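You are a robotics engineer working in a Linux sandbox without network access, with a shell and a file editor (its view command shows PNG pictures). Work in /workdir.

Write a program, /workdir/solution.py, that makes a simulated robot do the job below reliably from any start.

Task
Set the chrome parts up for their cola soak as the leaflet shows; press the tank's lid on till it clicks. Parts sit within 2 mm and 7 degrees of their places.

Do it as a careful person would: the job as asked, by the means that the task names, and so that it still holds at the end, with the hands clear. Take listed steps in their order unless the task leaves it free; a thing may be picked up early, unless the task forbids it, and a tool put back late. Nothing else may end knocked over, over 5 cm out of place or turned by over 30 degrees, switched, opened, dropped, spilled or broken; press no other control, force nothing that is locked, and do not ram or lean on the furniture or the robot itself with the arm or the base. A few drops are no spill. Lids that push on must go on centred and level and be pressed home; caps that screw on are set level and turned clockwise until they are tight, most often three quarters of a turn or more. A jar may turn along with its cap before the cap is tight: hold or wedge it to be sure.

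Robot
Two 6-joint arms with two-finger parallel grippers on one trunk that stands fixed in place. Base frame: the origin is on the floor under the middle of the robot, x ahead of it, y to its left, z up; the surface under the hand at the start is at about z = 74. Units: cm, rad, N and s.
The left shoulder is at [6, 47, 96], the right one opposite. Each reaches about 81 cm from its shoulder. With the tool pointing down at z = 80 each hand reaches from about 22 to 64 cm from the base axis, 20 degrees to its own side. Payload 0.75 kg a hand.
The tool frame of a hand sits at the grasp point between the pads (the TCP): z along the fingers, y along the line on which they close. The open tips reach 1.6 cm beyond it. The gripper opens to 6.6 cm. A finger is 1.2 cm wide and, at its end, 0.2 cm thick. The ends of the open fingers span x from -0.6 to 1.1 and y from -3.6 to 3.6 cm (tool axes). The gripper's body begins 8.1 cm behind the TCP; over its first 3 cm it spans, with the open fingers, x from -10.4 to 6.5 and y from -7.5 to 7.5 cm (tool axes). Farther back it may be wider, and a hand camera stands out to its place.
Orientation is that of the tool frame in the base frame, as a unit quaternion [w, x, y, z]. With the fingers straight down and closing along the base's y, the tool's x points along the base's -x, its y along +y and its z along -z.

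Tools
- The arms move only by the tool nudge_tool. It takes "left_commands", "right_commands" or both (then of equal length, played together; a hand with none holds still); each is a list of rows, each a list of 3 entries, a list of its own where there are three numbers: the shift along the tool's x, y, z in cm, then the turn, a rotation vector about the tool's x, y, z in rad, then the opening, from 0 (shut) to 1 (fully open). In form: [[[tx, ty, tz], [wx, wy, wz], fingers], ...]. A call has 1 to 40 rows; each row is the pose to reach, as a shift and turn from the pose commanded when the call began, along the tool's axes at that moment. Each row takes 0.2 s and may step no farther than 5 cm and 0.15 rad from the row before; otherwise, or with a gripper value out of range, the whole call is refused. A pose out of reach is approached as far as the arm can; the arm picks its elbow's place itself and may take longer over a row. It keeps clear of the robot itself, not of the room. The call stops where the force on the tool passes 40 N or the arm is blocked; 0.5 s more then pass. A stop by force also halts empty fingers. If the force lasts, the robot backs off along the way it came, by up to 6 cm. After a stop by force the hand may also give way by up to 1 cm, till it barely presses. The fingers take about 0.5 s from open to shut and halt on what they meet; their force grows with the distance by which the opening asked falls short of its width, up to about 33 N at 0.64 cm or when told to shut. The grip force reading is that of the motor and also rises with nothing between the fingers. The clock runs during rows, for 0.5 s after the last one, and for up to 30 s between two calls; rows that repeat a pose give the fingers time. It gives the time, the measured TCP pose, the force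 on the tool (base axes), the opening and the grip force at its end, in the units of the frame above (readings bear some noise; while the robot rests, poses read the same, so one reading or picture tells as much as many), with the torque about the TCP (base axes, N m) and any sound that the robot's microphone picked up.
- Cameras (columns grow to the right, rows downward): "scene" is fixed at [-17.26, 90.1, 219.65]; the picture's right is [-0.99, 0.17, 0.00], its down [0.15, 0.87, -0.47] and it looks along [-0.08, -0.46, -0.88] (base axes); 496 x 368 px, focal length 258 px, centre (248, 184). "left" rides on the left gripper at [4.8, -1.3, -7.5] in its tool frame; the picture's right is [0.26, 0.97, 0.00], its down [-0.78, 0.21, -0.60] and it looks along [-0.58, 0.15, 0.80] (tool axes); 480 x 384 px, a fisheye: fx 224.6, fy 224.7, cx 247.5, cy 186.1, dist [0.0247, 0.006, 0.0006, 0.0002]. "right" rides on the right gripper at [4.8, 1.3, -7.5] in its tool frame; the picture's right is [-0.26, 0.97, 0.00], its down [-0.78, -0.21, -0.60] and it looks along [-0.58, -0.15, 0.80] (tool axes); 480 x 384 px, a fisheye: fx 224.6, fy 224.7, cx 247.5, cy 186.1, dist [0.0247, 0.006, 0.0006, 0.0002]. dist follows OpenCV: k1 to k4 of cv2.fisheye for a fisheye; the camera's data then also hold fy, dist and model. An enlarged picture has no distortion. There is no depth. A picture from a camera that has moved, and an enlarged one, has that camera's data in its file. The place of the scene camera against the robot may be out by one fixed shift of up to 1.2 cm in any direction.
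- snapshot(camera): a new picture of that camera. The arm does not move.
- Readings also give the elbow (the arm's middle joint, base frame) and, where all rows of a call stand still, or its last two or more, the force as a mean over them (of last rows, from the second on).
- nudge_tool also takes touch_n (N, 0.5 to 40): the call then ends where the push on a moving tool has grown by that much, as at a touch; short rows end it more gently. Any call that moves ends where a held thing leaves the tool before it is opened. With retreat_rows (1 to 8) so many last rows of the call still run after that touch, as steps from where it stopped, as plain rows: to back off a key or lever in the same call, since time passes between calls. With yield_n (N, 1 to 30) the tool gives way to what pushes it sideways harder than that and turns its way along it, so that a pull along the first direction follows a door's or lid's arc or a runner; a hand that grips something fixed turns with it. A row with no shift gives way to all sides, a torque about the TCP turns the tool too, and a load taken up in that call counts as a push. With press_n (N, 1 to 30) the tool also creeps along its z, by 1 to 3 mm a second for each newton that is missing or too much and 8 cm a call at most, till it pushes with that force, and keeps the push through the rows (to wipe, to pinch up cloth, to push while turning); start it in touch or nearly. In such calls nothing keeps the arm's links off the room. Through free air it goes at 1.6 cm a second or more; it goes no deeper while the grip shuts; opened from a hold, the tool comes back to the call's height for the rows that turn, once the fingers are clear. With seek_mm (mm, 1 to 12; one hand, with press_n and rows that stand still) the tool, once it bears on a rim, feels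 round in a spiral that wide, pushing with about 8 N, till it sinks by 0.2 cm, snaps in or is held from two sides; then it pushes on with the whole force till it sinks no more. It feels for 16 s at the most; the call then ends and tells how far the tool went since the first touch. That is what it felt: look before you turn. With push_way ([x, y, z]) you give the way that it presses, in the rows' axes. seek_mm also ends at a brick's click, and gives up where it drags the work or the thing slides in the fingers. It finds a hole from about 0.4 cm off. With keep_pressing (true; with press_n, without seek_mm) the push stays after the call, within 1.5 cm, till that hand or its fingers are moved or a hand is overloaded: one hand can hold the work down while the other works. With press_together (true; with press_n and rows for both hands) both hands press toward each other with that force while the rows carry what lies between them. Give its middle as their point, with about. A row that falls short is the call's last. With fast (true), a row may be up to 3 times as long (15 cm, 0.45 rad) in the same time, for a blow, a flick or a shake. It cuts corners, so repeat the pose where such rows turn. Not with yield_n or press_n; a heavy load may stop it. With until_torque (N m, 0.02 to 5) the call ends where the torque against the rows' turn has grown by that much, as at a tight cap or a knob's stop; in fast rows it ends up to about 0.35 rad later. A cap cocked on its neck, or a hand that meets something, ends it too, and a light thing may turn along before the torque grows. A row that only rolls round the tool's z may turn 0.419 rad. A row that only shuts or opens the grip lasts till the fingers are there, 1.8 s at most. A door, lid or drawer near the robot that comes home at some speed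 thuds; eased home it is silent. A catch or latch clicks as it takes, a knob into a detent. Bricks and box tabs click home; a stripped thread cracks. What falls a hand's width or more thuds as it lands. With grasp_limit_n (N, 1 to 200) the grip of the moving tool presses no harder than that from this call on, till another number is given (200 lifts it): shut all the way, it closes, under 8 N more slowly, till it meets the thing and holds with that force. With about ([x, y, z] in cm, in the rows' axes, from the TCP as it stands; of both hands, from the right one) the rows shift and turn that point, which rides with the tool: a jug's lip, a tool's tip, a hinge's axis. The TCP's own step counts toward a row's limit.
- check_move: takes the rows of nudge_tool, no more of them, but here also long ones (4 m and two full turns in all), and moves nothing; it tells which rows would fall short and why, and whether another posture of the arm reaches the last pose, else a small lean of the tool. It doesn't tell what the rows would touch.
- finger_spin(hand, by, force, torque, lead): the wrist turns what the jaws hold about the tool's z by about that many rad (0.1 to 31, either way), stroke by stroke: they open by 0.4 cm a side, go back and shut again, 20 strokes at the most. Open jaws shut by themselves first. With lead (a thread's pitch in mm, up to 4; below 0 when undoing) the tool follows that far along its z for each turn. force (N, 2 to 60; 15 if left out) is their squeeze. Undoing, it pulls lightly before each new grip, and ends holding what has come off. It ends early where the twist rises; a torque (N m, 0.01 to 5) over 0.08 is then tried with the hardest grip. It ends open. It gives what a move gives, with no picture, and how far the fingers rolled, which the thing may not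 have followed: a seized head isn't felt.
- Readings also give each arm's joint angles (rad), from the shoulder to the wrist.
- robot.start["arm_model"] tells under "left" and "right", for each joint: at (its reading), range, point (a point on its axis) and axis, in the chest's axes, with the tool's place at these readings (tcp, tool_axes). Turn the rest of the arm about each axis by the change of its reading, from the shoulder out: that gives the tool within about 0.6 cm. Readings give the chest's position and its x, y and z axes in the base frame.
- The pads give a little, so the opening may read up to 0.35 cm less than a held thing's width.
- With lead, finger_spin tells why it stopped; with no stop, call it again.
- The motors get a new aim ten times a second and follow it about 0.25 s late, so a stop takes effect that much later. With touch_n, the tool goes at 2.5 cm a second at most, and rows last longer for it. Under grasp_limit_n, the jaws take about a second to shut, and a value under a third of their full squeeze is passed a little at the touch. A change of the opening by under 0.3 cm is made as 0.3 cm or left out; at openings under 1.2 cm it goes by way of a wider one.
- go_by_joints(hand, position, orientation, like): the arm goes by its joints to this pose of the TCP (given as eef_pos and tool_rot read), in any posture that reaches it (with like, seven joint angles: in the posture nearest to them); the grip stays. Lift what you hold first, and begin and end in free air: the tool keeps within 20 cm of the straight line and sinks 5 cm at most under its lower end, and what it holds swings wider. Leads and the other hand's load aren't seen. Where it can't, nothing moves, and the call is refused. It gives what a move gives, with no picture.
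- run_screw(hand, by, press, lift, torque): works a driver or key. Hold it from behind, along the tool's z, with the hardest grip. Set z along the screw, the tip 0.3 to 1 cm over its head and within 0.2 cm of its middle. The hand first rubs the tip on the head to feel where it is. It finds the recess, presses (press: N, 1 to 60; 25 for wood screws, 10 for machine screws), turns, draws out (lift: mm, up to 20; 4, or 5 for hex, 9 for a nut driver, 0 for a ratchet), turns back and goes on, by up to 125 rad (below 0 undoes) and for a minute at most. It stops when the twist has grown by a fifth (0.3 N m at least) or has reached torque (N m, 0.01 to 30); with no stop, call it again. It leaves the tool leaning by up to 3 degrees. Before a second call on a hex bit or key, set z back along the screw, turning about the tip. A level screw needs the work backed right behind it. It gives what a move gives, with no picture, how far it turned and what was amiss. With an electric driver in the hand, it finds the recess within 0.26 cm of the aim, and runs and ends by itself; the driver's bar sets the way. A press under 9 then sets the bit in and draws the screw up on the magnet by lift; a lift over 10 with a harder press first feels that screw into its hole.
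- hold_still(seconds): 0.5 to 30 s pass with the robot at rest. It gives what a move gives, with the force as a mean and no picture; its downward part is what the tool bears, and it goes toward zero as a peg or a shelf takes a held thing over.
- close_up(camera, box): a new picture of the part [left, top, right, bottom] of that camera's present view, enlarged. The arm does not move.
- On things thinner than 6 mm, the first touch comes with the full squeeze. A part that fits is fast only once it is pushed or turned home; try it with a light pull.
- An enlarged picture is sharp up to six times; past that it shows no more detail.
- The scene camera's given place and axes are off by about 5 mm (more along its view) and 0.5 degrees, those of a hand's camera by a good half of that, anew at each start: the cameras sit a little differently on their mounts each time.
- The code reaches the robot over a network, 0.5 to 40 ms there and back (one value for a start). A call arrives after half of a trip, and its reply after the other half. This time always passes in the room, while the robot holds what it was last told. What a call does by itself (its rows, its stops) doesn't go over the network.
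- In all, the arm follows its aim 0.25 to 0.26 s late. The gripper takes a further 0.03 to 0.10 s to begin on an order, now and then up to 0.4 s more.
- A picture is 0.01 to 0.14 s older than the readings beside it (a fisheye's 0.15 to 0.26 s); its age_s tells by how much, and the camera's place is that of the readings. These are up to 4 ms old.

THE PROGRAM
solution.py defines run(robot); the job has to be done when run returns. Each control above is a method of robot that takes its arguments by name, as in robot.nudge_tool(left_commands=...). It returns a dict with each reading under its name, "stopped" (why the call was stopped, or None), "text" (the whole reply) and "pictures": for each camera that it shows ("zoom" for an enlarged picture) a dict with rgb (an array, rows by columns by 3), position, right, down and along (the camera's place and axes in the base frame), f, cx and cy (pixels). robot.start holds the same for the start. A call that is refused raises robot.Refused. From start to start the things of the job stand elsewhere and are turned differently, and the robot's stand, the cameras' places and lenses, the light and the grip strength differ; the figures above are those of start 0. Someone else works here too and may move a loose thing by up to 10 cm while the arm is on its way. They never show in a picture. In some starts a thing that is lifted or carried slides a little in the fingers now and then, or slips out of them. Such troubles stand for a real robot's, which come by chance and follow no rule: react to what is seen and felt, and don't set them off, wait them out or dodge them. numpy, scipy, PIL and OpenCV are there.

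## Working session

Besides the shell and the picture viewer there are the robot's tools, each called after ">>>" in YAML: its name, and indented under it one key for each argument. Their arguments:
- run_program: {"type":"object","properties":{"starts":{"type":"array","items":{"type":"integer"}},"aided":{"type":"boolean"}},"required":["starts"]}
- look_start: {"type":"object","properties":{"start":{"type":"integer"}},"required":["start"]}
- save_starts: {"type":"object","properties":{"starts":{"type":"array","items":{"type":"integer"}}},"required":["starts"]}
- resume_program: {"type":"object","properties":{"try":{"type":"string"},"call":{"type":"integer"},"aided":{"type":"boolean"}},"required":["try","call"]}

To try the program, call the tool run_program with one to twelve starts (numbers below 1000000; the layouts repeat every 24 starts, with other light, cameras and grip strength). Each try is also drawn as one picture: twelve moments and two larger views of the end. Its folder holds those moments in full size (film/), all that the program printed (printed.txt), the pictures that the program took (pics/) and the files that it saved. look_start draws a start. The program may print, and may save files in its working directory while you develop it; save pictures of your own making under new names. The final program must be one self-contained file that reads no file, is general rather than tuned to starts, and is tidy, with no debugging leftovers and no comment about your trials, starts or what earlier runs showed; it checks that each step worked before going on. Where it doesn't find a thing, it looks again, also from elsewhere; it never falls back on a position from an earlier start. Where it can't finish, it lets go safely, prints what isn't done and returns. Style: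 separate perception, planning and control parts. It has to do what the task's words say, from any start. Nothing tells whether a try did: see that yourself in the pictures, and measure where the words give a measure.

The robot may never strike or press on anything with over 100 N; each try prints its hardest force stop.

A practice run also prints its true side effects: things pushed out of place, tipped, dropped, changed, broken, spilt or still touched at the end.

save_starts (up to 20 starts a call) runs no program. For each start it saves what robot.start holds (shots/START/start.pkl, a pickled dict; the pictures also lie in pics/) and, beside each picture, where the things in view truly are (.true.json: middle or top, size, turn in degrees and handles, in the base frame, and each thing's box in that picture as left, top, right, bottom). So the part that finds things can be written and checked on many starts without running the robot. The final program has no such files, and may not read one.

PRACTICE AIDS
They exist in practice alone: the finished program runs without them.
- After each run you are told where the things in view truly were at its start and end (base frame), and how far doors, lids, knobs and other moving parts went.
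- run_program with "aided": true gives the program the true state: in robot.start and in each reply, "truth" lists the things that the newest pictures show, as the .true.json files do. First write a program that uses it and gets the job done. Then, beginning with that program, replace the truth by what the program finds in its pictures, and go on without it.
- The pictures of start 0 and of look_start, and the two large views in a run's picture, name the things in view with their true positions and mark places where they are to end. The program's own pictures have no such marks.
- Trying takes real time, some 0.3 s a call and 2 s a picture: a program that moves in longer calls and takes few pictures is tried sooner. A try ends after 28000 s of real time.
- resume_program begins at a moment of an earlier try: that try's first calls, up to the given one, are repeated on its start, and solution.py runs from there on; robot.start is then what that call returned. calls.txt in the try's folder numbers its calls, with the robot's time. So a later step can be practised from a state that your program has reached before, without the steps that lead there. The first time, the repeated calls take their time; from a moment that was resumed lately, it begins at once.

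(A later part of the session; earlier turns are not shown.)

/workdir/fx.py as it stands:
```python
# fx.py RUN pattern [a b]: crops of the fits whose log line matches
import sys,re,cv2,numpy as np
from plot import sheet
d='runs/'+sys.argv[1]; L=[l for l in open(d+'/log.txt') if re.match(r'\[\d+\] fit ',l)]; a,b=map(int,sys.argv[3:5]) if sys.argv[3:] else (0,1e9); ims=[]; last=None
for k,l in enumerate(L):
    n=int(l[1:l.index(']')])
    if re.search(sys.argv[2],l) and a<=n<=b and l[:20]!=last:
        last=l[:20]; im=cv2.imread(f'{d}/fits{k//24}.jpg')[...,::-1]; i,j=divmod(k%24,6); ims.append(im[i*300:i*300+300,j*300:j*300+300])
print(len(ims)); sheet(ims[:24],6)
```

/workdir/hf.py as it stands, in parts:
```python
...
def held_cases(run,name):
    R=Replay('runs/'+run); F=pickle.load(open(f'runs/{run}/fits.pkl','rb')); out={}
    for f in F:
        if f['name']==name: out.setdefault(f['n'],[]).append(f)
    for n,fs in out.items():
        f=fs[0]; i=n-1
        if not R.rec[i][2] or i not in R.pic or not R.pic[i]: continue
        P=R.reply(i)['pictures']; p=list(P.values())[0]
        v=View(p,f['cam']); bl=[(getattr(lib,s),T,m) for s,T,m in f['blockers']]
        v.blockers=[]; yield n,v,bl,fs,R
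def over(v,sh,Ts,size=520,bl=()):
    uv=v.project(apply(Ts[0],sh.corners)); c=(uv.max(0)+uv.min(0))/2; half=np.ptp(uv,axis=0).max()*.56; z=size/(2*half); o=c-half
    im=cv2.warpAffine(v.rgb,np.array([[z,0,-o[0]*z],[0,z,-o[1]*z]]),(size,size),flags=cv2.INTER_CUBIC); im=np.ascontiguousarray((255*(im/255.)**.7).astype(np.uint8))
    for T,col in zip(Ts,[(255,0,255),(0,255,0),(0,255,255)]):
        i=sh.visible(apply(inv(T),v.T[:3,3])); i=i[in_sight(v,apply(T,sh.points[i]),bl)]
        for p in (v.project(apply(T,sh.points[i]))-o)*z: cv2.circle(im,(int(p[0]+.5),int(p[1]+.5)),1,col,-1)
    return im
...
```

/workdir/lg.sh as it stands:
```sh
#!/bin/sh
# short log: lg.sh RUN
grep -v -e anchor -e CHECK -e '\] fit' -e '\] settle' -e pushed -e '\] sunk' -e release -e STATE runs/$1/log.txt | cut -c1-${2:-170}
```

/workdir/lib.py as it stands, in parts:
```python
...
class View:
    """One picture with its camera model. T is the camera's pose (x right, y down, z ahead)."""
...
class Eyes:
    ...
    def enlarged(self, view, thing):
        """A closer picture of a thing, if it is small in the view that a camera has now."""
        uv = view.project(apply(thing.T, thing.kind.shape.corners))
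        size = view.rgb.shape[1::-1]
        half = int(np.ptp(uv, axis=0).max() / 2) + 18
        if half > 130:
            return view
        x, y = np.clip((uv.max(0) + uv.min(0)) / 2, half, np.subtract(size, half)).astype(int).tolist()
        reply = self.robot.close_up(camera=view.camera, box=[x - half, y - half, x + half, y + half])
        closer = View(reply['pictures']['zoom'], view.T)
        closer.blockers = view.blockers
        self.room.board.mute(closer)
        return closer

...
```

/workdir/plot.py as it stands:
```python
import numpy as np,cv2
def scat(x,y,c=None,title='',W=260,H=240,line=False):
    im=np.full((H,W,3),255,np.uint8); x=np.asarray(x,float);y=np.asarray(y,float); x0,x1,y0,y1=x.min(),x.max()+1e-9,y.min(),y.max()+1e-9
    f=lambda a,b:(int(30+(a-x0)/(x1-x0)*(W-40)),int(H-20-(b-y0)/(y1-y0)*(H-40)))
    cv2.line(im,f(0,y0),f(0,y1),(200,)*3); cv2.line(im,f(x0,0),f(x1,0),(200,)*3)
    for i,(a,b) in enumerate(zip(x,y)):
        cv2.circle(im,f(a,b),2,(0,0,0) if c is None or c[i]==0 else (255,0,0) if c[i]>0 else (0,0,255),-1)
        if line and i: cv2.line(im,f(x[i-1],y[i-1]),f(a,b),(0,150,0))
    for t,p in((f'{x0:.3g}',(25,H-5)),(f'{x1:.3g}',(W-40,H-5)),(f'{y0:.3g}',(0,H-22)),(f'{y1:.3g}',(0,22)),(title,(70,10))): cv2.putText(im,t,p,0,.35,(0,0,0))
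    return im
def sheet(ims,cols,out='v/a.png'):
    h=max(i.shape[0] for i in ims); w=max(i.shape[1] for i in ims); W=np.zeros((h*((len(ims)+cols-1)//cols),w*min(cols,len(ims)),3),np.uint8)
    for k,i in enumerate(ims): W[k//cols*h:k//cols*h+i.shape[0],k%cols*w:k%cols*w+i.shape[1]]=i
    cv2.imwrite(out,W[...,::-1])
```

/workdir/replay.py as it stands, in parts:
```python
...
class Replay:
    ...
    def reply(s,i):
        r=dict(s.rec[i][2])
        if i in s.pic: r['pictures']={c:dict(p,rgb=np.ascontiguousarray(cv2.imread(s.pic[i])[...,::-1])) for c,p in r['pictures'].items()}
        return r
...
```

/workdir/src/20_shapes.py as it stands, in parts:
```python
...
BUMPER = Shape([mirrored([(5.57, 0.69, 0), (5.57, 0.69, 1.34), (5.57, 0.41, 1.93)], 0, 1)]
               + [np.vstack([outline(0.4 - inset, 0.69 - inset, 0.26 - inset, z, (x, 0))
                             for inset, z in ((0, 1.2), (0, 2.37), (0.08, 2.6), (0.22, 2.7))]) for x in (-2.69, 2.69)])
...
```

>>> run_program:
  starts: [24,25,26,27,28,29,30,31,32,33]

```text
start 24: the program ran to its end; ended at 2378 s after 1678 calls; force stops 0; side effects: none; picture: runs/034_start24/film.png
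truly, at the start (base frame, cm): yellow soak rack middle [60.8, 24.9, 76.9], turned 136.0 degrees; large chrome rim middle [41.1, 30.7, 75.5], turned -96.0 degrees; large chrome rim middle [39.3, 19.1, 75.5], turned -61.0 degrees; large chrome grille middle [39.2, 25.6, 76.1], turned 170.0 degrees; long chrome bumper middle [35.8, -6.2, 75.7], turned -53.0 degrees; small red funnel middle [45.9, -10.6, 77.1], turned 8.0 degrees; blue tank lid middle [59.8, -22.5, 76.0], turned -90.0 degrees; wooden funnel stand middle [45.3, -20.5, 75.6], turned -90.0 degrees; glass soak tank middle [57.8, 1.0, 77.7], turned -90.0 degrees; shipping label middle [45.5, -43.0, 81.5], turned -90.0 degrees; label feeder middle [48.1, -43.0, 77.7], turned -90.0 degrees; green project board middle [64.8, 1.0, 74.3], turned -90.0 degrees; teal club t-shirt middle [50.4, 54.1, 78.1], its own corners (two of the hem, then the upper outer ends) [[36.9, 58.5, 74.2], [50.5, 55.9, 74.1], [41.9, 46.5, 74.3], [43.5, 62.0, 74.1]], the middle of its top edge [64.4, 53.2, 74.9], 13% lying open
truly, at the end (base frame, cm): yellow soak rack middle [44.7, 6.9, 77.4], turned -102.0 degrees; large chrome rim middle [43.7, 2.3, 76.4], turned -115.0 degrees; large chrome rim middle [45.6, 11.5, 76.4], turned -72.0 degrees; large chrome grille middle [48.2, 6.2, 77.0], turned -102.0 degrees; long chrome bumper middle [41.2, 7.7, 76.8], turned 78.0 degrees; small red funnel middle [45.9, -10.6, 77.1], turned 8.0 degrees; blue tank lid middle [59.8, -22.5, 76.0], turned -90.0 degrees; shipping label middle [45.5, -43.0, 81.5], turned -90.0 degrees; label feeder middle [48.1, -43.0, 77.7], turned -90.0 degrees; brown carton left wall middle [28.0, -59.0, 74.8], turned to 2.0 degrees (shut 90.0, open 0.0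); brown carton left bottom flap middle [19.5, -59.0, 74.8], turned to 0.0 degrees (shut 90.0, open 0.0); wooden funnel stand middle [45.3, -20.5, 75.6], turned -90.0 degrees; brown carton left top flap middle [36.5, -59.0, 74.8], turned to 0.0 degrees (shut 90.0, open 0.0); teal club t-shirt middle [50.4, 54.1, 78.1], its own corners (two of the hem, then the upper outer ends) [[36.9, 58.5, 74.2], [50.5, 55.9, 74.1], [41.9, 46.5, 74.3], [43.5, 62.0, 74.1]], the middle of its top edge [64.4, 53.2, 74.9], 13% lying open; brown carton middle [28.0, -62.5, 74.2], turned -90.0 degrees; brown carton front bottom flap middle [19.1, -62.5, 74.2], turned to 0.0 degrees (shut 90.0, open 0.0)
truly, parts that move: brown carton left wall turns from 90 (shut) to 0 (open) degrees: 2 at the start, 2 to 2 on the way, 2 at the end; brown carton left bottom flap turns from 90 (shut) to 0 (open) degrees: 0 at the start, 0 to 0 on the way, 0 at the end; brown carton left top flap turns from 90 (shut) to 0 (open) degrees: 0 at the start, 0 to 0 on the way, 0 at the end; brown carton front bottom flap turns from 90 (shut) to 0 (open) degrees: 0 at the start, 0 to 0 on the way, 0 at the end; brown carton front top flap turns from 90 (shut) to 0 (open) degrees: 0 at the start, 0 to 0 on the way, 0 at the end; brown carton back top flap turns from 90 (shut) to 0 (open) degrees: 0 at the start, 0 to 0 on the way, 0 at the end; brown carton back wall turns from 90 (shut) to 0 (open) degrees: 178 at the start, 178 to 178 on the way, 178 at the end
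Trouble: the rim is not on the rack
Trouble: the rim does not go into its place
Trouble: the rim does not go into its place
Trouble: the lid is not quite where it was
Trouble: the grille is not on the rack
Trouble: the bumper is not on the rack
Trouble: the grille is not on the rack
Trouble: the rim is not on the rack
Trouble: the bumper is not on the rack
Trouble: the grille is not on the rack
Trouble: the rim is not on the rack
Trouble: the bumper is not on the rack
Not done: the bumper into the long slot
Not done: the lid onto the tank
Not done: the funnel into the lid's neck

start 25: the program ran to its end; ended at 723 s after 615 calls; force stops 0; side effects: none; picture: runs/034_start25/film.png
truly, at the start (base frame, cm): yellow soak rack middle [59.3, 18.5, 76.9], turned -90.0 degrees; large chrome rim middle [49.2, 27.9, 75.5], turned -169.0 degrees; large chrome rim middle [38.7, 18.4, 75.5], turned -177.0 degrees; large chrome grille middle [35.4, -6.1, 75.9], turned 166.0 degrees; long chrome bumper middle [39.2, -13.9, 75.9], turned -27.0 degrees; small red funnel middle [45.3, -25.5, 77.3], turned -90.0 degrees; blue tank lid middle [61.3, -26.5, 76.0], turned 74.0 degrees; wooden funnel stand middle [45.3, -25.5, 75.6], turned -90.0 degrees; glass soak tank middle [57.8, -4.0, 77.7], turned -90.0 degrees
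truly, at the end (base frame, cm): yellow soak rack middle [44.5, 2.9, 77.4], turned -105.0 degrees; large chrome rim middle [43.3, -1.6, 76.4], turned -94.0 degrees; large chrome rim middle [45.7, 7.4, 76.4], turned 78.0 degrees; large chrome grille middle [48.0, 2.0, 77.0], turned 76.0 degrees; long chrome bumper middle [41.0, 3.8, 76.8], turned -105.0 degrees; small red funnel middle [44.5, 2.9, 83.5], turned 139.0 degrees; blue tank lid middle [44.6, 2.9, 81.4], turned 76.0 degrees; shipping label middle [45.5, -48.0, 81.5], turned -90.0 degrees; wooden funnel stand middle [45.2, -25.5, 75.6], turned -90.0 degrees; label feeder middle [48.1, -48.0, 77.7], turned -90.0 degrees; teal club t-shirt middle [50.5, 49.1, 78.1], its own corners (two of the hem, then the upper outer ends) [[36.9, 53.5, 74.2], [50.5, 50.9, 74.1], [41.9, 41.4, 74.3], [43.5, 57.0, 74.1]], the middle of its top edge [64.4, 48.2, 74.9], 13% lying open; brown carton left wall middle [28.0, -64.0, 74.8], turned to 2.0 degrees (shut 90.0, open 0.0); brown carton left bottom flap middle [19.5, -64.0, 74.8], turned to 0.0 degrees (shut 90.0, open 0.0); brown carton left top flap middle [36.5, -64.0, 74.8], turned to 0.0 degrees (shut 90.0, open 0.0); brown carton middle [28.0, -67.5, 74.2], turned -90.0 degrees; brown carton front bottom flap middle [19.1, -67.5, 74.2], turned to 0.0 degrees (shut 90.0, open 0.0)
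truly, parts that move: brown carton left wall turns from 90 (shut) to 0 (open) degrees: 2 at the start, 2 to 2 on the way, 2 at the end; brown carton left bottom flap turns from 90 (shut) to 0 (open) degrees: 0 at the start, 0 to 0 on the way, 0 at the end; brown carton left top flap turns from 90 (shut) to 0 (open) degrees: 0 at the start, 0 to 0 on the way, 0 at the end; brown carton front bottom flap turns from 90 (shut) to 0 (open) degrees: 0 at the start, 0 to 0 on the way, 0 at the end; brown carton front top flap turns from 90 (shut) to 0 (open) degrees: 0 at the start, 0 to 0 on the way, 0 at the end

start 26: the program ran to its end; ended at 727 s after 590 calls; force stops 0; side effects: none; picture: runs/034_start26/film.png
truly, at the start (base frame, cm): yellow soak rack middle [61.8, 17.7, 76.9], turned 178.0 degrees; large chrome rim middle [41.0, 27.3, 75.5], turned 54.0 degrees; large chrome rim middle [45.1, 6.3, 75.5], turned 105.0 degrees; large chrome grille middle [50.3, 22.8, 76.1], turned 93.0 degrees; long chrome bumper middle [35.8, 4.6, 75.8], turned -141.0 degrees; small red funnel middle [35.1, -4.9, 76.5], turned 63.0 degrees; blue tank lid middle [60.9, -29.5, 76.0], turned 72.0 degrees; wooden funnel stand middle [45.3, -25.5, 75.6], turned -90.0 degrees; glass soak tank middle [57.8, -4.0, 77.7], turned -90.0 degrees; green project board middle [64.8, -4.0, 74.3], turned -90.0 degrees; shipping label middle [45.5, -48.0, 81.5], turned -90.0 degrees; label feeder middle [48.1, -48.0, 77.7], turned -90.0 degrees
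truly, at the end (base frame, cm): yellow soak rack middle [45.8, 2.6, 77.4], turned -82.0 degrees; large chrome rim middle [46.5, -2.0, 76.4], turned -180.0 degrees; large chrome rim middle [45.2, 7.2, 76.4], turned 151.0 degrees; large chrome grille middle [49.5, 3.1, 77.0], turned -82.0 degrees; long chrome bumper middle [42.3, 2.1, 76.8], turned -82.0 degrees; small red funnel middle [45.9, 2.6, 83.5], turned 23.0 degrees; blue tank lid middle [45.8, 2.6, 81.4], turned 98.0 degrees; shipping label middle [45.5, -48.0, 81.5], turned -90.0 degrees; wooden funnel stand middle [45.3, -25.5, 75.6], turned -90.0 degrees; label feeder middle [48.1, -48.0, 77.7], turned -90.0 degrees; teal club t-shirt middle [50.4, 49.1, 78.1], its own corners (two of the hem, then the upper outer ends) [[36.9, 53.5, 74.2], [50.5, 50.9, 74.1], [41.9, 41.5, 74.3], [43.5, 57.0, 74.1]], the middle of its top edge [64.4, 48.2, 74.9], 13% lying open; brown carton left wall middle [28.0, -64.0, 74.8], turned to 2.0 degrees (shut 90.0, open 0.0); brown carton left bottom flap middle [19.5, -64.0, 74.8], turned to 0.0 degrees (shut 90.0, open 0.0); brown carton left top flap middle [36.5, -64.0, 74.8], turned to 0.0 degrees (shut 90.0, open 0.0); brown carton middle [28.0, -67.5, 74.2], turned -90.0 degrees; blue rim set box middle [48.0, -62.5, 75.5], turned -90.0 degrees
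truly, parts that move: brown carton left wall turns from 90 (shut) to 0 (open) degrees: 2 at the start, 2 to 2 on the way, 2 at the end; brown carton left bottom flap turns from 90 (shut) to 0 (open) degrees: 0 at the start, 0 to 0 on the way, 0 at the end; brown carton left top flap turns from 90 (shut) to 0 (open) degrees: 0 at the start, 0 to 0 on the way, 0 at the end; brown carton front bottom flap turns from 90 (shut) to 0 (open) degrees: 0 at the start, 0 to 0 on the way, 0 at the end; brown carton front top flap turns from 90 (shut) to 0 (open) degrees: 0 at the start, 0 to 0 on the way, 0 at the end

start 27: the program ran to its end; ended at 857 s after 680 calls; force stops 0; side effects: none; picture: runs/034_start27/film.png
truly, at the start (base frame, cm): yellow soak rack middle [58.1, 18.5, 76.9], turned 92.0 degrees; large chrome rim middle [47.7, 27.6, 75.5], turned -166.0 degrees; large chrome grille middle [45.6, -10.8, 76.1], turned 104.0 degrees; long chrome bumper middle [39.3, -14.0, 75.9], turned -92.0 degrees; small red funnel middle [37.9, 9.8, 77.1], turned -51.0 degrees; blue tank lid middle [61.1, -24.8, 76.0], turned 93.0 degrees; wooden funnel stand middle [45.3, -20.5, 75.6], turned -90.0 degrees; glass soak tank middle [57.8, 1.0, 77.7], turned -90.0 degrees; teal club t-shirt middle [50.5, 54.1, 78.1], its own corners (two of the hem, then the upper outer ends) [[36.9, 58.5, 74.2], [50.5, 55.9, 74.1], [41.9, 46.4, 74.3], [43.5, 62.0, 74.1]], the middle of its top edge [64.4, 53.2, 74.9], 13% lying open; shipping label middle [45.5, -43.0, 81.5], turned -90.0 degrees; label feeder middle [48.1, -43.0, 77.7], turned -90.0 degrees; green project board middle [64.8, 1.0, 74.3], turned -90.0 degrees
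truly, at the end (base frame, cm): yellow soak rack middle [44.1, 9.8, 77.4], turned -77.0 degrees; large chrome rim middle [45.2, 5.2, 76.4], turned 68.0 degrees; large chrome rim middle [43.0, 14.4, 76.4], turned 147.0 degrees; large chrome grille middle [47.6, 10.6, 77.0], turned 103.0 degrees; long chrome bumper middle [40.6, 9.0, 76.8], turned 103.0 degrees; small red funnel middle [44.1, 9.8, 83.5], turned -174.0 degrees; blue tank lid middle [44.1, 9.8, 81.4], turned 103.0 degrees; shipping label middle [45.5, -43.0, 81.5], turned -90.0 degrees; label feeder middle [48.1, -43.0, 77.7], turned -90.0 degrees; brown carton left wall middle [28.0, -59.0, 74.8], turned to 2.0 degrees (shut 90.0, open 0.0); wooden funnel stand middle [45.3, -20.5, 75.6], turned -90.0 degrees; brown carton left bottom flap middle [19.5, -59.0, 74.8], turned to 0.0 degrees (shut 90.0, open 0.0); brown carton left top flap middle [36.5, -59.0, 74.8], turned to 0.0 degrees (shut 90.0, open 0.0); teal club t-shirt middle [50.5, 54.1, 78.1], its own corners (two of the hem, then the upper outer ends) [[36.9, 58.5, 74.2], [50.5, 55.9, 74.1], [41.9, 46.4, 74.3], [43.5, 62.0, 74.1]], the middle of its top edge [64.4, 53.2, 74.9], 13% lying open; brown carton middle [28.0, -62.5, 74.2], turned -90.0 degrees; brown carton front bottom flap middle [19.1, -62.5, 74.2], turned to 0.0 degrees (shut 90.0, open 0.0)
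truly, parts that move: brown carton left wall turns from 90 (shut) to 0 (open) degrees: 2 at the start, 2 to 2 on the way, 2 at the end; brown carton left bottom flap turns from 90 (shut) to 0 (open) degrees: 0 at the start, 0 to 0 on the way, 0 at the end; brown carton left top flap turns from 90 (shut) to 0 (open) degrees: 0 at the start, 0 to 0 on the way, 0 at the end; brown carton front bottom flap turns from 90 (shut) to 0 (open) degrees: 0 at the start, 0 to 0 on the way, 0 at the end; brown carton front top flap turns from 90 (shut) to 0 (open) degrees: 0 at the start, 0 to 0 on the way, 0 at the end

start 28: the program ran to its end; ended at 1022 s after 786 calls; force stops 0; side effects: none; picture: runs/034_start28/film.png
truly, at the start (base frame, cm): yellow soak rack middle [59.3, 23.5, 76.9], turned -90.0 degrees; large chrome rim middle [50.7, 35.1, 75.5], turned -15.0 degrees; large chrome rim middle [42.4, 20.4, 75.5], turned 116.0 degrees; large chrome grille middle [41.6, 13.6, 76.1], turned 14.0 degrees; long chrome bumper middle [35.9, -2.2, 75.8], turned -153.0 degrees; small red funnel middle [36.6, -16.3, 76.5], turned 47.0 degrees; blue tank lid middle [58.0, -24.4, 76.0], turned -4.0 degrees; wooden funnel stand middle [45.3, -20.5, 75.6], turned -90.0 degrees; glass soak tank middle [57.8, 1.0, 77.7], turned -90.0 degrees; shipping label middle [45.5, -43.0, 81.5], turned -90.0 degrees; label feeder middle [48.1, -43.0, 77.7], turned -90.0 degrees
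truly, at the end (base frame, cm): yellow soak rack middle [44.9, 6.7, 77.4], turned -100.0 degrees; large chrome rim middle [45.7, 11.3, 76.4], turned 110.0 degrees; large chrome rim middle [44.0, 2.1, 76.4], turned -180.0 degrees; large chrome grille middle [48.5, 6.1, 77.0], turned -100.0 degrees; long chrome bumper middle [41.3, 7.4, 76.8], turned -100.0 degrees; small red funnel middle [44.8, 6.7, 83.5], turned -115.0 degrees; blue tank lid middle [44.8, 6.7, 81.4], turned 79.0 degrees; shipping label middle [45.5, -43.0, 81.5], turned -90.0 degrees; label feeder middle [48.1, -43.0, 77.7], turned -90.0 degrees; brown carton left wall middle [28.0, -59.0, 74.8], turned to 2.0 degrees (shut 90.0, open 0.0); wooden funnel stand middle [45.3, -20.5, 75.6], turned -90.0 degrees; brown carton left bottom flap middle [19.5, -59.0, 74.8], turned to 0.0 degrees (shut 90.0, open 0.0); brown carton left top flap middle [36.5, -59.0, 74.8], turned to 0.0 degrees (shut 90.0, open 0.0); teal club t-shirt middle [50.5, 54.1, 78.1], its own corners (two of the hem, then the upper outer ends) [[36.9, 58.5, 74.2], [50.5, 55.9, 74.1], [41.9, 46.4, 74.3], [43.5, 62.0, 74.1]], the middle of its top edge [64.4, 53.2, 74.9], 13% lying open; brown carton middle [28.0, -62.5, 74.2], turned -90.0 degrees; brown carton front bottom flap middle [19.1, -62.5, 74.2], turned to 0.0 degrees (shut 90.0, open 0.0)
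truly, parts that move: brown carton left wall turns from 90 (shut) to 0 (open) degrees: 2 at the start, 2 to 2 on the way, 2 at the end; brown carton left bottom flap turns from 90 (shut) to 0 (open) degrees: 0 at the start, 0 to 0 on the way, 0 at the end; brown carton left top flap turns from 90 (shut) to 0 (open) degrees: 0 at the start, 0 to 0 on the way, 0 at the end; brown carton front bottom flap turns from 90 (shut) to 0 (open) degrees: 0 at the start, 0 to 0 on the way, 0 at the end; brown carton front top flap turns from 90 (shut) to 0 (open) degrees: 0 at the start, 0 to 0 on the way, 0 at the end
Trouble: the rack is not quite where it was
Trouble: the fingers stand at 0.0 cm and do not hold the rack

start 29: the program ran to its end; ended at 894 s after 725 calls; force stops 0; side effects: none; picture: runs/034_start29/film.png
truly, at the start (base frame, cm): yellow soak rack middle [61.4, 18.3, 76.9], turned -81.0 degrees; large chrome rim middle [41.8, 33.2, 75.3], turned -4.0 degrees; large chrome rim middle [33.4, 21.6, 74.9], turned -74.0 degrees; large chrome grille middle [36.3, 0.3, 75.9], turned -5.0 degrees; long chrome bumper middle [42.2, -14.5, 75.9], turned -32.0 degrees; small red funnel middle [35.4, -28.8, 75.6], turned 82.0 degrees; blue tank lid middle [59.8, -27.5, 76.0], turned -90.0 degrees; wooden funnel stand middle [45.3, -25.5, 75.6], turned -90.0 degrees; glass soak tank middle [57.8, -4.0, 77.7], turned -90.0 degrees; shipping label middle [45.5, -48.0, 81.5], turned -90.0 degrees; green project board middle [64.8, -4.0, 74.3], turned -90.0 degrees; label feeder middle [48.1, -48.0, 77.7], turned -90.0 degrees
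truly, at the end (base frame, cm): yellow soak rack middle [44.3, 1.7, 77.4], turned -93.0 degrees; large chrome rim middle [44.6, 6.4, 76.4], turned 141.0 degrees; large chrome rim middle [44.1, -3.0, 76.4], turned 44.0 degrees; large chrome grille middle [47.9, 1.6, 77.0], turned -93.0 degrees; long chrome bumper middle [40.7, 1.9, 76.8], turned -93.0 degrees; small red funnel middle [44.3, 1.7, 83.5], turned -158.0 degrees; blue tank lid middle [44.3, 1.7, 81.4], turned -92.0 degrees; shipping label middle [45.5, -48.0, 81.5], turned -90.0 degrees; wooden funnel stand middle [45.3, -25.5, 75.6], turned -90.0 degrees; label feeder middle [48.1, -48.0, 77.7], turned -90.0 degrees; teal club t-shirt middle [50.5, 49.1, 78.1], its own corners (two of the hem, then the upper outer ends) [[36.9, 53.5, 74.2], [50.5, 50.9, 74.1], [41.9, 41.4, 74.3], [43.5, 57.0, 74.1]], the middle of its top edge [64.4, 48.2, 74.9], 13% lying open; brown carton left wall middle [28.0, -64.0, 74.8], turned to 2.0 degrees (shut 90.0, open 0.0); brown carton left bottom flap middle [19.5, -64.0, 74.8], turned to 0.0 degrees (shut 90.0, open 0.0); brown carton left top flap middle [36.5, -64.0, 74.8], turned to 0.0 degrees (shut 90.0, open 0.0); brown carton middle [28.0, -67.5, 74.2], turned -90.0 degrees; brown carton front bottom flap middle [19.1, -67.5, 74.2], turned to 0.0 degrees (shut 90.0, open 0.0)
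truly, parts that move: brown carton left wall turns from 90 (shut) to 0 (open) degrees: 2 at the start, 2 to 2 on the way, 2 at the end; brown carton left bottom flap turns from 90 (shut) to 0 (open) degrees: 0 at the start, 0 to 0 on the way, 0 at the end; brown carton left top flap turns from 90 (shut) to 0 (open) degrees: 0 at the start, 0 to 0 on the way, 0 at the end; brown carton front bottom flap turns from 90 (shut) to 0 (open) degrees: 0 at the start, 0 to 0 on the way, 0 at the end; brown carton front top flap turns from 90 (shut) to 0 (open) degrees: 0 at the start, 0 to 0 on the way, 0 at the end
Trouble: the fingers stand at 0.0 cm and do not hold the rim

start 30: the program ran to its end; ended at 834 s after 653 calls; force stops 0; side effects: none; picture: runs/034_start30/film.png
truly, at the start (base frame, cm): yellow soak rack middle [59.3, 23.5, 76.9], turned -90.0 degrees; large chrome rim middle [42.9, 28.2, 75.5], turned -135.0 degrees; large chrome rim middle [46.9, 5.7, 75.5], turned -151.0 degrees; large chrome grille middle [31.4, -2.0, 75.5], turned -108.0 degrees; long chrome bumper middle [41.2, -4.9, 75.9], turned 149.0 degrees; small red funnel middle [37.1, -23.7, 76.5], turned -119.0 degrees; blue tank lid middle [59.8, -22.5, 76.0], turned -90.0 degrees; wooden funnel stand middle [45.3, -20.5, 75.6], turned -90.0 degrees; shipping label middle [45.5, -43.0, 81.5], turned -90.0 degrees; glass soak tank middle [57.8, 1.0, 77.7], turned -90.0 degrees; label feeder middle [48.1, -43.0, 77.7], turned -90.0 degrees; teal club t-shirt middle [50.5, 54.1, 78.1], its own corners (two of the hem, then the upper outer ends) [[36.9, 58.5, 74.2], [50.5, 55.9, 74.1], [41.9, 46.4, 74.3], [43.5, 62.0, 74.1]], the middle of its top edge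 [64.4, 53.2, 74.9], 13% lying open
truly, at the end (base frame, cm): yellow soak rack middle [44.5, 4.3, 77.4], turned -99.0 degrees; large chrome rim middle [45.3, 8.9, 76.4], turned 96.0 degrees; large chrome rim middle [43.8, -0.3, 76.4], turned 153.0 degrees; large chrome grille middle [48.1, 3.7, 77.0], turned -99.0 degrees; long chrome bumper middle [41.0, 4.9, 76.8], turned 81.0 degrees; small red funnel middle [44.5, 4.2, 83.5], turned 47.0 degrees; blue tank lid middle [44.5, 4.3, 81.4], turned -100.0 degrees; shipping label middle [45.5, -43.0, 81.5], turned -90.0 degrees; label feeder middle [48.1, -43.0, 77.7], turned -90.0 degrees; brown carton left wall middle [28.0, -59.0, 74.8], turned to 2.0 degrees (shut 90.0, open 0.0); wooden funnel stand middle [45.3, -20.5, 75.6], turned -90.0 degrees; brown carton left bottom flap middle [19.5, -59.0, 74.8], turned to 0.0 degrees (shut 90.0, open 0.0); brown carton left top flap middle [36.5, -59.0, 74.8], turned to 0.0 degrees (shut 90.0, open 0.0); teal club t-shirt middle [50.5, 54.1, 78.1], its own corners (two of the hem, then the upper outer ends) [[36.9, 58.5, 74.2], [50.5, 55.9, 74.1], [41.9, 46.4, 74.3], [43.5, 62.0, 74.1]], the middle of its top edge [64.4, 53.2, 74.9], 13% lying open; brown carton middle [28.0, -62.5, 74.2], turned -90.0 degrees; brown carton front bottom flap middle [19.1, -62.5, 74.2], turned to 0.0 degrees (shut 90.0, open 0.0)
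truly, parts that move: brown carton left wall turns from 90 (shut) to 0 (open) degrees: 2 at the start, 2 to 2 on the way, 2 at the end; brown carton left bottom flap turns from 90 (shut) to 0 (open) degrees: 0 at the start, 0 to 0 on the way, 0 at the end; brown carton left top flap turns from 90 (shut) to 0 (open) degrees: 0 at the start, 0 to 0 on the way, 0 at the end; brown carton front bottom flap turns from 90 (shut) to 0 (open) degrees: 0 at the start, 0 to 0 on the way, 0 at the end; brown carton front top flap turns from 90 (shut) to 0 (open) degrees: 0 at the start, 0 to 0 on the way, 0 at the end
Trouble: the bumper does not show where it should be

start 31: the program ran to its end; ended at 843 s after 715 calls; force stops 0; side effects: none; picture: runs/034_start31/film.png
truly, at the start (base frame, cm): yellow soak rack middle [59.3, 23.5, 76.9], turned -90.0 degrees; large chrome rim middle [49.7, 28.3, 75.5], turned 20.0 degrees; large chrome rim middle [62.8, 12.7, 75.5], turned 5.0 degrees; large chrome grille middle [30.2, 22.5, 75.5], turned -90.0 degrees; long chrome bumper middle [44.3, -8.9, 75.9], turned -166.0 degrees; small red funnel middle [38.3, 0.4, 77.1], turned -80.0 degrees; blue tank lid middle [58.5, -22.5, 76.0], turned 1.0 degrees; wooden funnel stand middle [45.3, -20.5, 75.6], turned -90.0 degrees; glass soak tank middle [57.8, 1.0, 77.7], turned -90.0 degrees; shipping label middle [45.5, -43.0, 81.5], turned -90.0 degrees; label feeder middle [48.1, -43.0, 77.7], turned -90.0 degrees; green project board middle [64.8, 1.0, 74.3], turned -90.0 degrees
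truly, at the end (base frame, cm): yellow soak rack middle [48.1, 8.5, 77.4], turned -77.0 degrees; large chrome rim middle [47.0, 13.0, 76.4], turned -57.0 degrees; large chrome rim middle [49.2, 3.9, 76.4], turned -26.0 degrees; large chrome grille middle [51.6, 9.2, 77.0], turned 103.0 degrees; long chrome bumper middle [44.6, 7.6, 76.8], turned 103.0 degrees; small red funnel middle [48.1, 8.5, 83.5], turned 53.0 degrees; blue tank lid middle [48.2, 8.5, 81.4], turned 103.0 degrees; shipping label middle [45.5, -43.0, 81.5], turned -90.0 degrees; label feeder middle [48.1, -43.0, 77.7], turned -90.0 degrees; brown carton left wall middle [28.0, -59.0, 74.8], turned to 2.0 degrees (shut 90.0, open 0.0); brown carton left bottom flap middle [19.5, -59.0, 74.8], turned to 0.0 degrees (shut 90.0, open 0.0); wooden funnel stand middle [45.3, -20.5, 75.6], turned -90.0 degrees; brown carton left top flap middle [36.5, -59.0, 74.8], turned to 0.0 degrees (shut 90.0, open 0.0); brown carton middle [28.0, -62.5, 74.2], turned -90.0 degrees; teal club t-shirt middle [50.5, 54.1, 78.1], its own corners (two of the hem, then the upper outer ends) [[36.9, 58.5, 74.2], [50.5, 55.9, 74.1], [41.9, 46.4, 74.3], [43.5, 62.0, 74.1]], the middle of its top edge [64.4, 53.2, 74.9], 13% lying open; brown carton front bottom flap middle [19.1, -62.5, 74.2], turned to 0.0 degrees (shut 90.0, open 0.0)
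truly, parts that move: brown carton left wall turns from 90 (shut) to 0 (open) degrees: 2 at the start, 2 to 2 on the way, 2 at the end; brown carton left bottom flap turns from 90 (shut) to 0 (open) degrees: 0 at the start, 0 to 0 on the way, 0 at the end; brown carton left top flap turns from 90 (shut) to 0 (open) degrees: 0 at the start, 0 to 0 on the way, 0 at the end; brown carton front bottom flap turns from 90 (shut) to 0 (open) degrees: 0 at the start, 0 to 0 on the way, 0 at the end; brown carton front top flap turns from 90 (shut) to 0 (open) degrees: 0 at the start, 0 to 0 on the way, 0 at the end

start 32: the program ran to its end; ended at 727 s after 627 calls; force stops 0; side effects: none; picture: runs/034_start32/film.png
truly, at the start (base frame, cm): yellow soak rack middle [35.4, 12.3, 76.7], turned 94.0 degrees; large chrome rim middle [40.0, 28.2, 75.5], turned 76.0 degrees; large chrome rim middle [61.5, 14.4, 75.5], turned 45.0 degrees; large chrome grille middle [43.2, -4.4, 76.1], turned -77.0 degrees; long chrome bumper middle [38.2, -10.9, 75.9], turned 104.0 degrees; small red funnel middle [36.8, -24.9, 76.5], turned 156.0 degrees; blue tank lid middle [61.0, -23.3, 76.0], turned 179.0 degrees; wooden funnel stand middle [45.3, -25.5, 75.6], turned -90.0 degrees; glass soak tank middle [57.8, -4.0, 77.7], turned -90.0 degrees; shipping label middle [45.5, -48.0, 81.5], turned -90.0 degrees
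truly, at the end (base frame, cm): yellow soak rack middle [44.3, -7.7, 77.4], turned -81.0 degrees; large chrome rim middle [43.5, -3.0, 76.4], turned 28.0 degrees; large chrome rim middle [45.1, -12.3, 76.4], turned -21.0 degrees; large chrome grille middle [47.9, -7.0, 77.0], turned -81.0 degrees; long chrome bumper middle [40.8, -8.2, 76.8], turned -80.0 degrees; small red funnel middle [44.3, -7.8, 83.5], turned 35.0 degrees; blue tank lid middle [44.3, -7.7, 81.4], turned -80.0 degrees; shipping label middle [45.5, -48.0, 81.5], turned -90.0 degrees; wooden funnel stand middle [45.3, -25.5, 75.6], turned -90.0 degrees; label feeder middle [48.1, -48.0, 77.7], turned -90.0 degrees; teal club t-shirt middle [50.5, 49.1, 78.1], its own corners (two of the hem, then the upper outer ends) [[36.9, 53.5, 74.2], [50.5, 50.9, 74.1], [41.9, 41.4, 74.3], [43.5, 57.0, 74.1]], the middle of its top edge [64.4, 48.2, 74.9], 13% lying open; brown carton left wall middle [28.0, -64.0, 74.8], turned to 2.0 degrees (shut 90.0, open 0.0); brown carton left bottom flap middle [19.5, -64.0, 74.8], turned to 0.0 degrees (shut 90.0, open 0.0); brown carton left top flap middle [36.5, -64.0, 74.8], turned to 0.0 degrees (shut 90.0, open 0.0); glass soak tank middle [44.3, -7.7, 77.7], turned -80.0 degrees; brown carton middle [28.0, -67.5, 74.2], turned -90.0 degrees
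truly, parts that move: brown carton left wall turns from 90 (shut) to 0 (open) degrees: 2 at the start, 2 to 2 on the way, 2 at the end; brown carton left bottom flap turns from 90 (shut) to 0 (open) degrees: 0 at the start, 0 to 0 on the way, 0 at the end; brown carton left top flap turns from 90 (shut) to 0 (open) degrees: 0 at the start, 0 to 0 on the way, 0 at the end; brown carton front bottom flap turns from 90 (shut) to 0 (open) degrees: 0 at the start, 0 to 0 on the way, 0 at the end; brown carton front top flap turns from 90 (shut) to 0 (open) degrees: 0 at the start, 0 to 0 on the way, 0 at the end

start 33: the program ran to its end; ended at 2491 s after 1479 calls; force stops 0; side effects: none; picture: runs/034_start33/film.png
truly, at the start (base frame, cm): yellow soak rack middle [60.8, 25.1, 76.9], turned -115.0 degrees; large chrome rim middle [29.5, 13.4, 74.9], turned 142.0 degrees; large chrome grille middle [42.1, -2.9, 76.1], turned 172.0 degrees; long chrome bumper middle [34.7, -15.2, 74.7], turned -107.0 degrees; small red funnel middle [38.6, 6.9, 77.1], turned 81.0 degrees; blue tank lid middle [59.0, -15.4, 76.0], turned -108.0 degrees; wooden funnel stand middle [45.3, -15.5, 75.6], turned -90.0 degrees; shipping label middle [45.5, -38.0, 81.5], turned -90.0 degrees; label feeder middle [48.1, -38.0, 77.7], turned -90.0 degrees; glass soak tank middle [57.8, 6.0, 77.7], turned -90.0 degrees; green project board middle [64.8, 6.0, 74.3], turned -90.0 degrees
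truly, at the end (base frame, cm): yellow soak rack middle [45.3, 4.4, 77.4], turned -100.0 degrees; large chrome rim middle [44.4, -0.2, 76.4], turned -9.0 degrees; large chrome rim middle [46.1, 9.0, 76.4], turned 88.0 degrees; large chrome grille middle [48.8, 3.7, 77.0], turned -100.0 degrees; long chrome bumper middle [29.3, -5.1, 75.3], turned -120.0 degrees; small red funnel middle [41.1, 20.1, 77.1], turned -131.0 degrees; blue tank lid middle [59.0, -15.4, 76.0], turned -108.0 degrees; shipping label middle [45.5, -38.0, 81.5], turned -90.0 degrees; brown carton left wall middle [28.0, -54.0, 74.8], turned to 2.0 degrees (shut 90.0, open 0.0); label feeder middle [48.1, -38.0, 77.7], turned -90.0 degrees; brown carton left bottom flap middle [19.5, -54.0, 74.8], turned to 0.0 degrees (shut 90.0, open 0.0); brown carton left top flap middle [36.5, -54.0, 74.8], turned to 0.0 degrees (shut 90.0, open 0.0); brown carton middle [28.0, -57.5, 74.2], turned -90.0 degrees; brown carton front bottom flap middle [19.1, -57.5, 74.2], turned to 0.0 degrees (shut 90.0, open 0.0); brown carton front top flap middle [36.9, -57.5, 74.2], turned to 0.0 degrees (shut 90.0, open 0.0); blue rim set box middle [48.0, -52.5, 75.5], turned -90.0 degrees
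truly, parts that move: brown carton left wall turns from 90 (shut) to 0 (open) degrees: 2 at the start, 2 to 2 on the way, 2 at the end; brown carton left bottom flap turns from 90 (shut) to 0 (open) degrees: 0 at the start, 0 to 0 on the way, 0 at the end; brown carton left top flap turns from 90 (shut) to 0 (open) degrees: 0 at the start, 0 to 0 on the way, 0 at the end; brown carton front bottom flap turns from 90 (shut) to 0 (open) degrees: 0 at the start, 0 to 0 on the way, 0 at the end; brown carton front top flap turns from 90 (shut) to 0 (open) degrees: 0 at the start, 0 to 0 on the way, 0 at the end
Trouble: the bumper does not show where it should be
Trouble: the bumper is not on the rack
Trouble: the bumper does not show where it should be
Trouble: the bumper does not show where it should be
Trouble: the bumper does not show where it should be
Trouble: the bumper is not on the rack
Trouble: the bumper does not show where it should be
Trouble: the bumper is not on the rack
Trouble: the bumper does not show where it should be
Trouble: the bumper does not show where it should be
Trouble: the bumper does not show where it should be
Trouble: the bumper does not show where it should be
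Not done: the bumper into the long slot
Not done: the lid onto the tank
Not done: the funnel into the lid's neck
```

```bash
cd /workdir; ./lg.sh 034_start24 130 | grep -v -e 'height rim' | head -60; python3 fx.py 034_start24 'fit (rim|grille|bumper|rack) q' 250 2000 >/dev/null
```

```text
[0] take_stock
[70] STOCK ack(59.2 26.4 77.0 136/0) lid(58.3 -21.0 76.0 90/0) nel(44.3 -9.1 77.2 0/0) ank(56.2 2.5 77.7 -90/0) and(43.7 -19.0 75.
[70] bring_tank
[70] drag tank 
[70] pick left tank 1.0 tilt 20
[97] pick left rack 1.5 tilt 6
[110] insert left rack rack 
[135] height rack 0.07 (0.6 0.7 0.1 mm; 0.3 0.2 0.8 deg)
[140] check_load
[152] pick left rim 0.5 tilt 8
[164] insert left rim rim 
[193] check_load
[205] TROUBLE Trouble('the rim is not on the rack')
[205] take_stock
[250] check_load
[350] STOCK ack(43.1 8.6 77.5 -101/0) lid(58.3 -21.0 76.0 90/0) nel(44.3 -9.1 77.2 0/0) ank(43.0 8.4 77.7 -101/0) and(43.7 -19.0 7
[350] check_load
[361] pick left rim 0.5 tilt 6
[372] insert left rim rim 
[469] TROUBLE Trouble('the rim does not go into its place')
[469] put_away left rim
[482] take_stock
[525] check_load
[631] STOCK ack(43.2 8.6 77.4 -101/1) lid(58.3 -21.0 76.0 90/0) nel(44.3 -9.1 77.2 0/0) ank(43.1 8.4 77.7 -101/0) rim(51.0 21.5 75
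[631] check_load
[642] pick left rim 0.5 tilt 6
[657] insert left rim rim 
[751] TROUBLE Trouble('the rim does not go into its place')
[751] put_away left rim
[765] take_stock
[811] check_load
[872] STOCK ack(43.2 8.5 77.4 -102/0) lid(58.3 -21.0 76.0 90/0) nel(44.3 -9.1 77.2 0/0) ank(43.1 8.4 77.7 -101/0) rim(51.1 21.4 75
[872] check_load
[883] pick left rim 0.5 tilt 13
[894] insert left rim rim 
[930] check_load
[942] pick left grille 0.5 tilt 8
[957] insert left grille grille 
[986] height grille 0.02 (0.9 0.3 0.1 mm; 0.2 -0.1 0.3 deg)
[991] check_load
[1002] height grille 0.02 (0.4 0.7 0.1 mm; 0.0 -0.6 -0.6 deg)
[1002] move right bumper 0.9 tilt 10
[1002] pick right bumper 0.9 tilt 10
[1032] pick left bumper 0.3 tilt 5
[1047] insert left bumper bumper 
[1079] height bumper 0.09 (-0.3 -0.3 -0.1 mm; -0.7 1.3 0.4 deg)
[1084] check_load
[1096] height grille 0.01 (0.2 0.2 0.1 mm; -0.1 -0.5 -0.6 deg)
[1096] height bumper 0.01 (0.4 0.1 -0.0 mm; -0.0 0.5 0.3 deg)
[1096] centre_rack
[1096] pick left rack 0.2 tilt 6
[1109] insert left rack rack 
[1125] height rack 0.07 (0.2 -0.2 -0.8 mm; -0.5 0.8 -0.1 deg)
[1130] check_load
[1141] height grille 0.01 (-0.0 0.7 -0.0 mm; 0.1 -0.5 -0.7 deg)
[1141] height bumper 0.04 (-0.2 0.5 0.1 mm; -0.2 0.6 0.2 deg)
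[1141] pick right lid 2.2 tilt 36
[1145] TROUBLE Trouble('the lid is not quite where it was')
[1145] take_stock
[1188] STOCK ack(43.2 8.4 77.4 -102/1) nel(44.3 -9.1 77.2 0/0) ank(43.1 8.4 77.7 -101/0) rim(42.2 3.8 76.5 -87/0) lle(46.7 7.8 77.
```

```bash
cd /workdir && ./lg.sh 034_start33 150 | grep -v -e 'height rim' -e 'height grille' | cut -c1-230 | head -50; grep 'fit bumper' runs/034_start33/log.txt | cut -c1-100 | head -30
```

```text
[0] take_stock
[69] STOCK ack(60.6 25.4 77.0 -115/0) lid(58.9 -15.1 76.0 72/0) nel(38.5 7.2 77.1 -0/4) ank(57.7 6.3 77.6 -90/0) and(45.2 -15.2 75.6 0/0) rim(29.4 13.
[69] bring_tank
[69] move left funnel 0.7 tilt 9
[69] pick left funnel 0.7 tilt 9
[105] move right grille 1.3 tilt 13
[105] pick right grille 1.3 tilt 13
[142] drag tank 
[142] pick left tank 0.5 tilt 13
[168] pick left rack 2.6 tilt 13
[183] insert left rack rack 
[207] height rack 0.10 (-0.3 -1.3 -0.0 mm; -0.7 0.3 0.3 deg)
[212] check_load
[224] pick left rim 0.5 tilt 6
[235] insert left rim rim 
[274] check_load
[287] pick left rim 0.7 tilt 10
[301] insert left rim rim 
[338] check_load
[351] pick left grille 1.5 tilt 13
[363] insert left grille grille 
[397] check_load
[410] move left bumper 3.3 tilt 42
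[410] pick left bumper 3.3 tilt 42
[410] hand_over left bumper 3.3 tilt 42
[410] pick right bumper 0.1 tilt 5
[466] pick left bumper 0.3 tilt 5
[473] TROUBLE Trouble('the bumper does not show where it should be')
[473] take_stock
[519] check_load
[530] height bumper 0.02 (-0.3 -0.6 0.0 mm; -0.0 0.3 -0.2 deg)
[530] STOCK ack(45.2 4.4 77.4 -100/0) lid(58.9 -15.1 76.0 72/0) nel(41.0 20.4 77.2 -45/0) ank(45.1 4.7 77.6 -100/0) and(45.2 -15.2 75.6 0/0) rim(46.1 
[530] check_load
[542] height bumper 0.64 (-1.3 -1.5 5.7 mm; 0.8 0.1 -0.0 deg)
[554] TROUBLE Trouble('the bumper is not on the rack')
[554] take_stock
[600] check_load
[611] height bumper 0.53 (-1.3 -1.6 4.8 mm; 0.6 0.0 -0.0 deg)
[629] STOCK ack(45.2 4.4 77.4 -100/0) lid(58.9 -15.1 76.0 72/0) nel(41.0 20.4 77.2 -45/0) ank(45.1 4.7 77.7 -100/1) and(45.2 -15.2 75.6 0/0) rim(46.1 
[629] check_load
[641] pick left bumper 0.4 tilt 5
[646] TROUBLE Trouble('the bumper does not show where it should be')
[646] take_stock
[692] check_load
[703] height bumper 0.37 (-0.4 -2.5 3.7 mm; 0.0 0.1 0.2 deg)
[720] STOCK ack(45.2 4.4 77.4 -100/0) lid(58.9 -15.1 76.0 72/0) nel(41.0 20.4 77.2 -45/0) ank(45.1 4.7 77.6 -100/1) and(45.2 -15.2 75.6 0/0) rim(46.1 
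[720] check_load
[732] pick left bumper 0.4 tilt 5
[737] TROUBLE Trouble('the bumper does not show where it should be')
[737] take_stock
[69] fit bumper q0.50 seen 29 (0.2 0.4 0.6 mm; -0.8 -0.3 0.5 deg)
[416] fit bumper q0.41 seen 39 (0.1 0.6 0.3 mm; -0.4 -1.1 -0.3 deg)
[416] fit bumper q0.40 seen 39 (0.1 0.6 0.1 mm; -0.2 -1.1 -0.3 deg)
[428] fit bumper held q0.60 seen 15 (0.5 0.4 0.5 mm; 0.4 -0.5 0.1 deg)
[428] fit bumper held q0.60 seen 15 (0.6 0.5 0.4 mm; 0.4 -0.5 0.1 deg)
[428] fit bumper held q0.60 seen 15 (0.6 0.5 0.4 mm; 0.4 -0.6 -0.0 deg)
[433] fit bumper held q0.39 seen 43 (-0.7 0.3 1.5 mm; -0.0 0.9 0.6 deg)
[449] fit bumper held q0.37 seen 36 (-0.9 -0.4 0.3 mm; -0.2 -0.1 0.1 deg)
[449] fit bumper held q0.37 seen 36 (-1.1 -0.4 0.5 mm; -0.2 -0.1 0.2 deg)
[449] fit bumper held q0.37 seen 36 (-1.0 -0.4 0.4 mm; -0.1 -0.2 0.2 deg)
[453] fit bumper held q0.38 seen 36 (-0.4 0.2 0.1 mm; 0.5 0.6 -0.2 deg)
[453] fit bumper held q0.38 seen 36 (-0.4 0.2 0.2 mm; 0.5 0.6 -0.2 deg)
[453] fit bumper held q0.38 seen 37 (-0.4 0.3 0.1 mm; 0.9 0.3 -0.3 deg)
[466] fit bumper q0.30 seen 48 (0.9 0.4 0.0 mm; 0.1 0.1 -0.5 deg)
[473] fit bumper q0.17 seen 48 (-0.6 -0.4 0.0 mm; 0.1 0.1 0.4 deg)
[473] fit bumper q0.17 seen 48 (-0.6 -0.3 0.0 mm; 0.1 0.1 0.4 deg)
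[530] fit bumper q0.22 seen 80 (-0.3 -0.6 0.0 mm; -0.0 0.3 -0.2 deg)
[530] fit bumper q0.23 seen 80 (-0.6 -1.9 0.1 mm; 0.4 0.2 -0.1 deg)
[542] fit bumper q0.23 seen 81 (-0.1 -0.5 -0.0 mm; 0.1 0.3 -0.1 deg)
[542] fit bumper q0.25 seen 80 (-1.3 -1.5 5.7 mm; 0.8 0.1 -0.0 deg)
[554] fit bumper q0.24 seen 147 (-1.5 0.2 -0.3 mm; 0.1 0.3 0.0 deg)
[554] fit bumper q0.26 seen 143 (0.6 1.3 -5.2 mm; -1.3 1.1 -0.5 deg)
[611] fit bumper q0.24 seen 81 (-0.3 -0.9 0.0 mm; -0.3 0.4 -0.2 deg)
[611] fit bumper q0.26 seen 80 (-1.3 -1.6 4.8 mm; 0.6 0.0 -0.0 deg)
[624] fit bumper q0.23 seen 146 (-1.5 -0.2 -0.1 mm; -0.2 0.4 -0.0 deg)
[624] fit bumper q0.27 seen 143 (0.4 1.2 -4.0 mm; -1.1 1.1 -0.4 deg)
[629] fit bumper q0.38 seen 48 (0.1 -0.4 0.1 mm; 0.1 0.1 -0.2 deg)
[646] fit bumper q0.17 seen 48 (-1.2 0.0 -0.0 mm; 0.0 0.0 -0.0 deg)
[646] fit bumper q0.17 seen 48 (-1.2 -0.0 -0.0 mm; 0.0 0.0 -0.0 deg)
[703] fit bumper q0.23 seen 80 (0.1 -1.0 0.7 mm; 0.0 0.2 0.1 deg)
```

```bash
cd /workdir && cat > q19.py <<'EOF'
from hf import *
from plot import sheet
ims=[]
def add(run,name,ns,sh):
    for n,v,bl,fs,R in held_cases(run,name):
        if n in ns:
            if name=='rim' or n==530:
                i=max(k for k in R.pic if k<n); v=View(list(R.reply(i)['pictures'].values())[0],fs[0]['cam']); ims.append(cv2.resize(v.rgb,(520,520)))
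            else: ims.append(over(v,sh,[fs[0]['T']],520,bl))
add('034_start33','bumper',(466,473,530),BUMPER)
R=Replay('runs/034_start24')
for i in [k for k in R.pic if 193<k<205 and R.rec[k][0]=='close_up']+[k for k in R.pic if 1188<k<1202 and R.rec[k][0]=='close_up'][:1]: ims.append(cv2.resize(list(R.reply(i)['pictures'].values())[0]['rgb'],(520,520)))
sheet(ims,3)
EOF
python3 q19.py; sed -n 1,30p src/40_find.py
```

```text
# ======================================================================================
# Perception: finding things
# ======================================================================================

def colour_masks(rgb):
    """For each colour of the job, which pixels have it."""
    r, g, b = np.moveaxis(np.asarray(rgb, np.float32) + 4, -1, 0)
    green = (g > 1.22 * r) & (g > 1.03 * b)
    return dict(green=green, yellow=(r > 1.9 * b) & (g > 1.5 * b) & (r > 0.9 * g), red=(r > 1.7 * g) & (r > 1.7 * b),
                blue=(b > 1.15 * r) & (b > 1.1 * g), wood=(r > 1.05 * b) & (r > 0.97 * g) & (r < 1.7 * g),
                grey=~green & (np.maximum(r, g) < 1.45 * b) & (b < 1.45 * r), glass=g > 0.97 * r)


def sight_mask(view):
    """1 where a picture shows the room, 0 where it shows the hand or lies outside the lens's circle."""
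    height, width = view.rgb.shape[:2]
    uv = np.dstack(np.meshgrid(np.arange(1.5, width, 4), np.arange(1.5, height, 4)))
    seen = in_sight(view, apply(view.T, 30 * view.rays(uv.reshape(-1, 2)))).reshape(uv.shape[:2])
    return cv2.resize(cv2.erode(seen.astype(np.float32), np.ones((3, 3))), (width, height))


def edge_directions(view, mask, faint):
    """A picture's edges as the cosine and sine of twice their bearing in the world.

    Edges within the board's green count for little, unless faint edges are looked for."""
    features = edge_features(view)
    gx, gy = (cv2.Sobel(features, cv2.CV_32F, *order, scale=0.25) for order in ((1, 0), (0, 1)))
    a, b = (gx * gx - gy * gy).sum(2), 2 * (gx * gy).sum(2)
```

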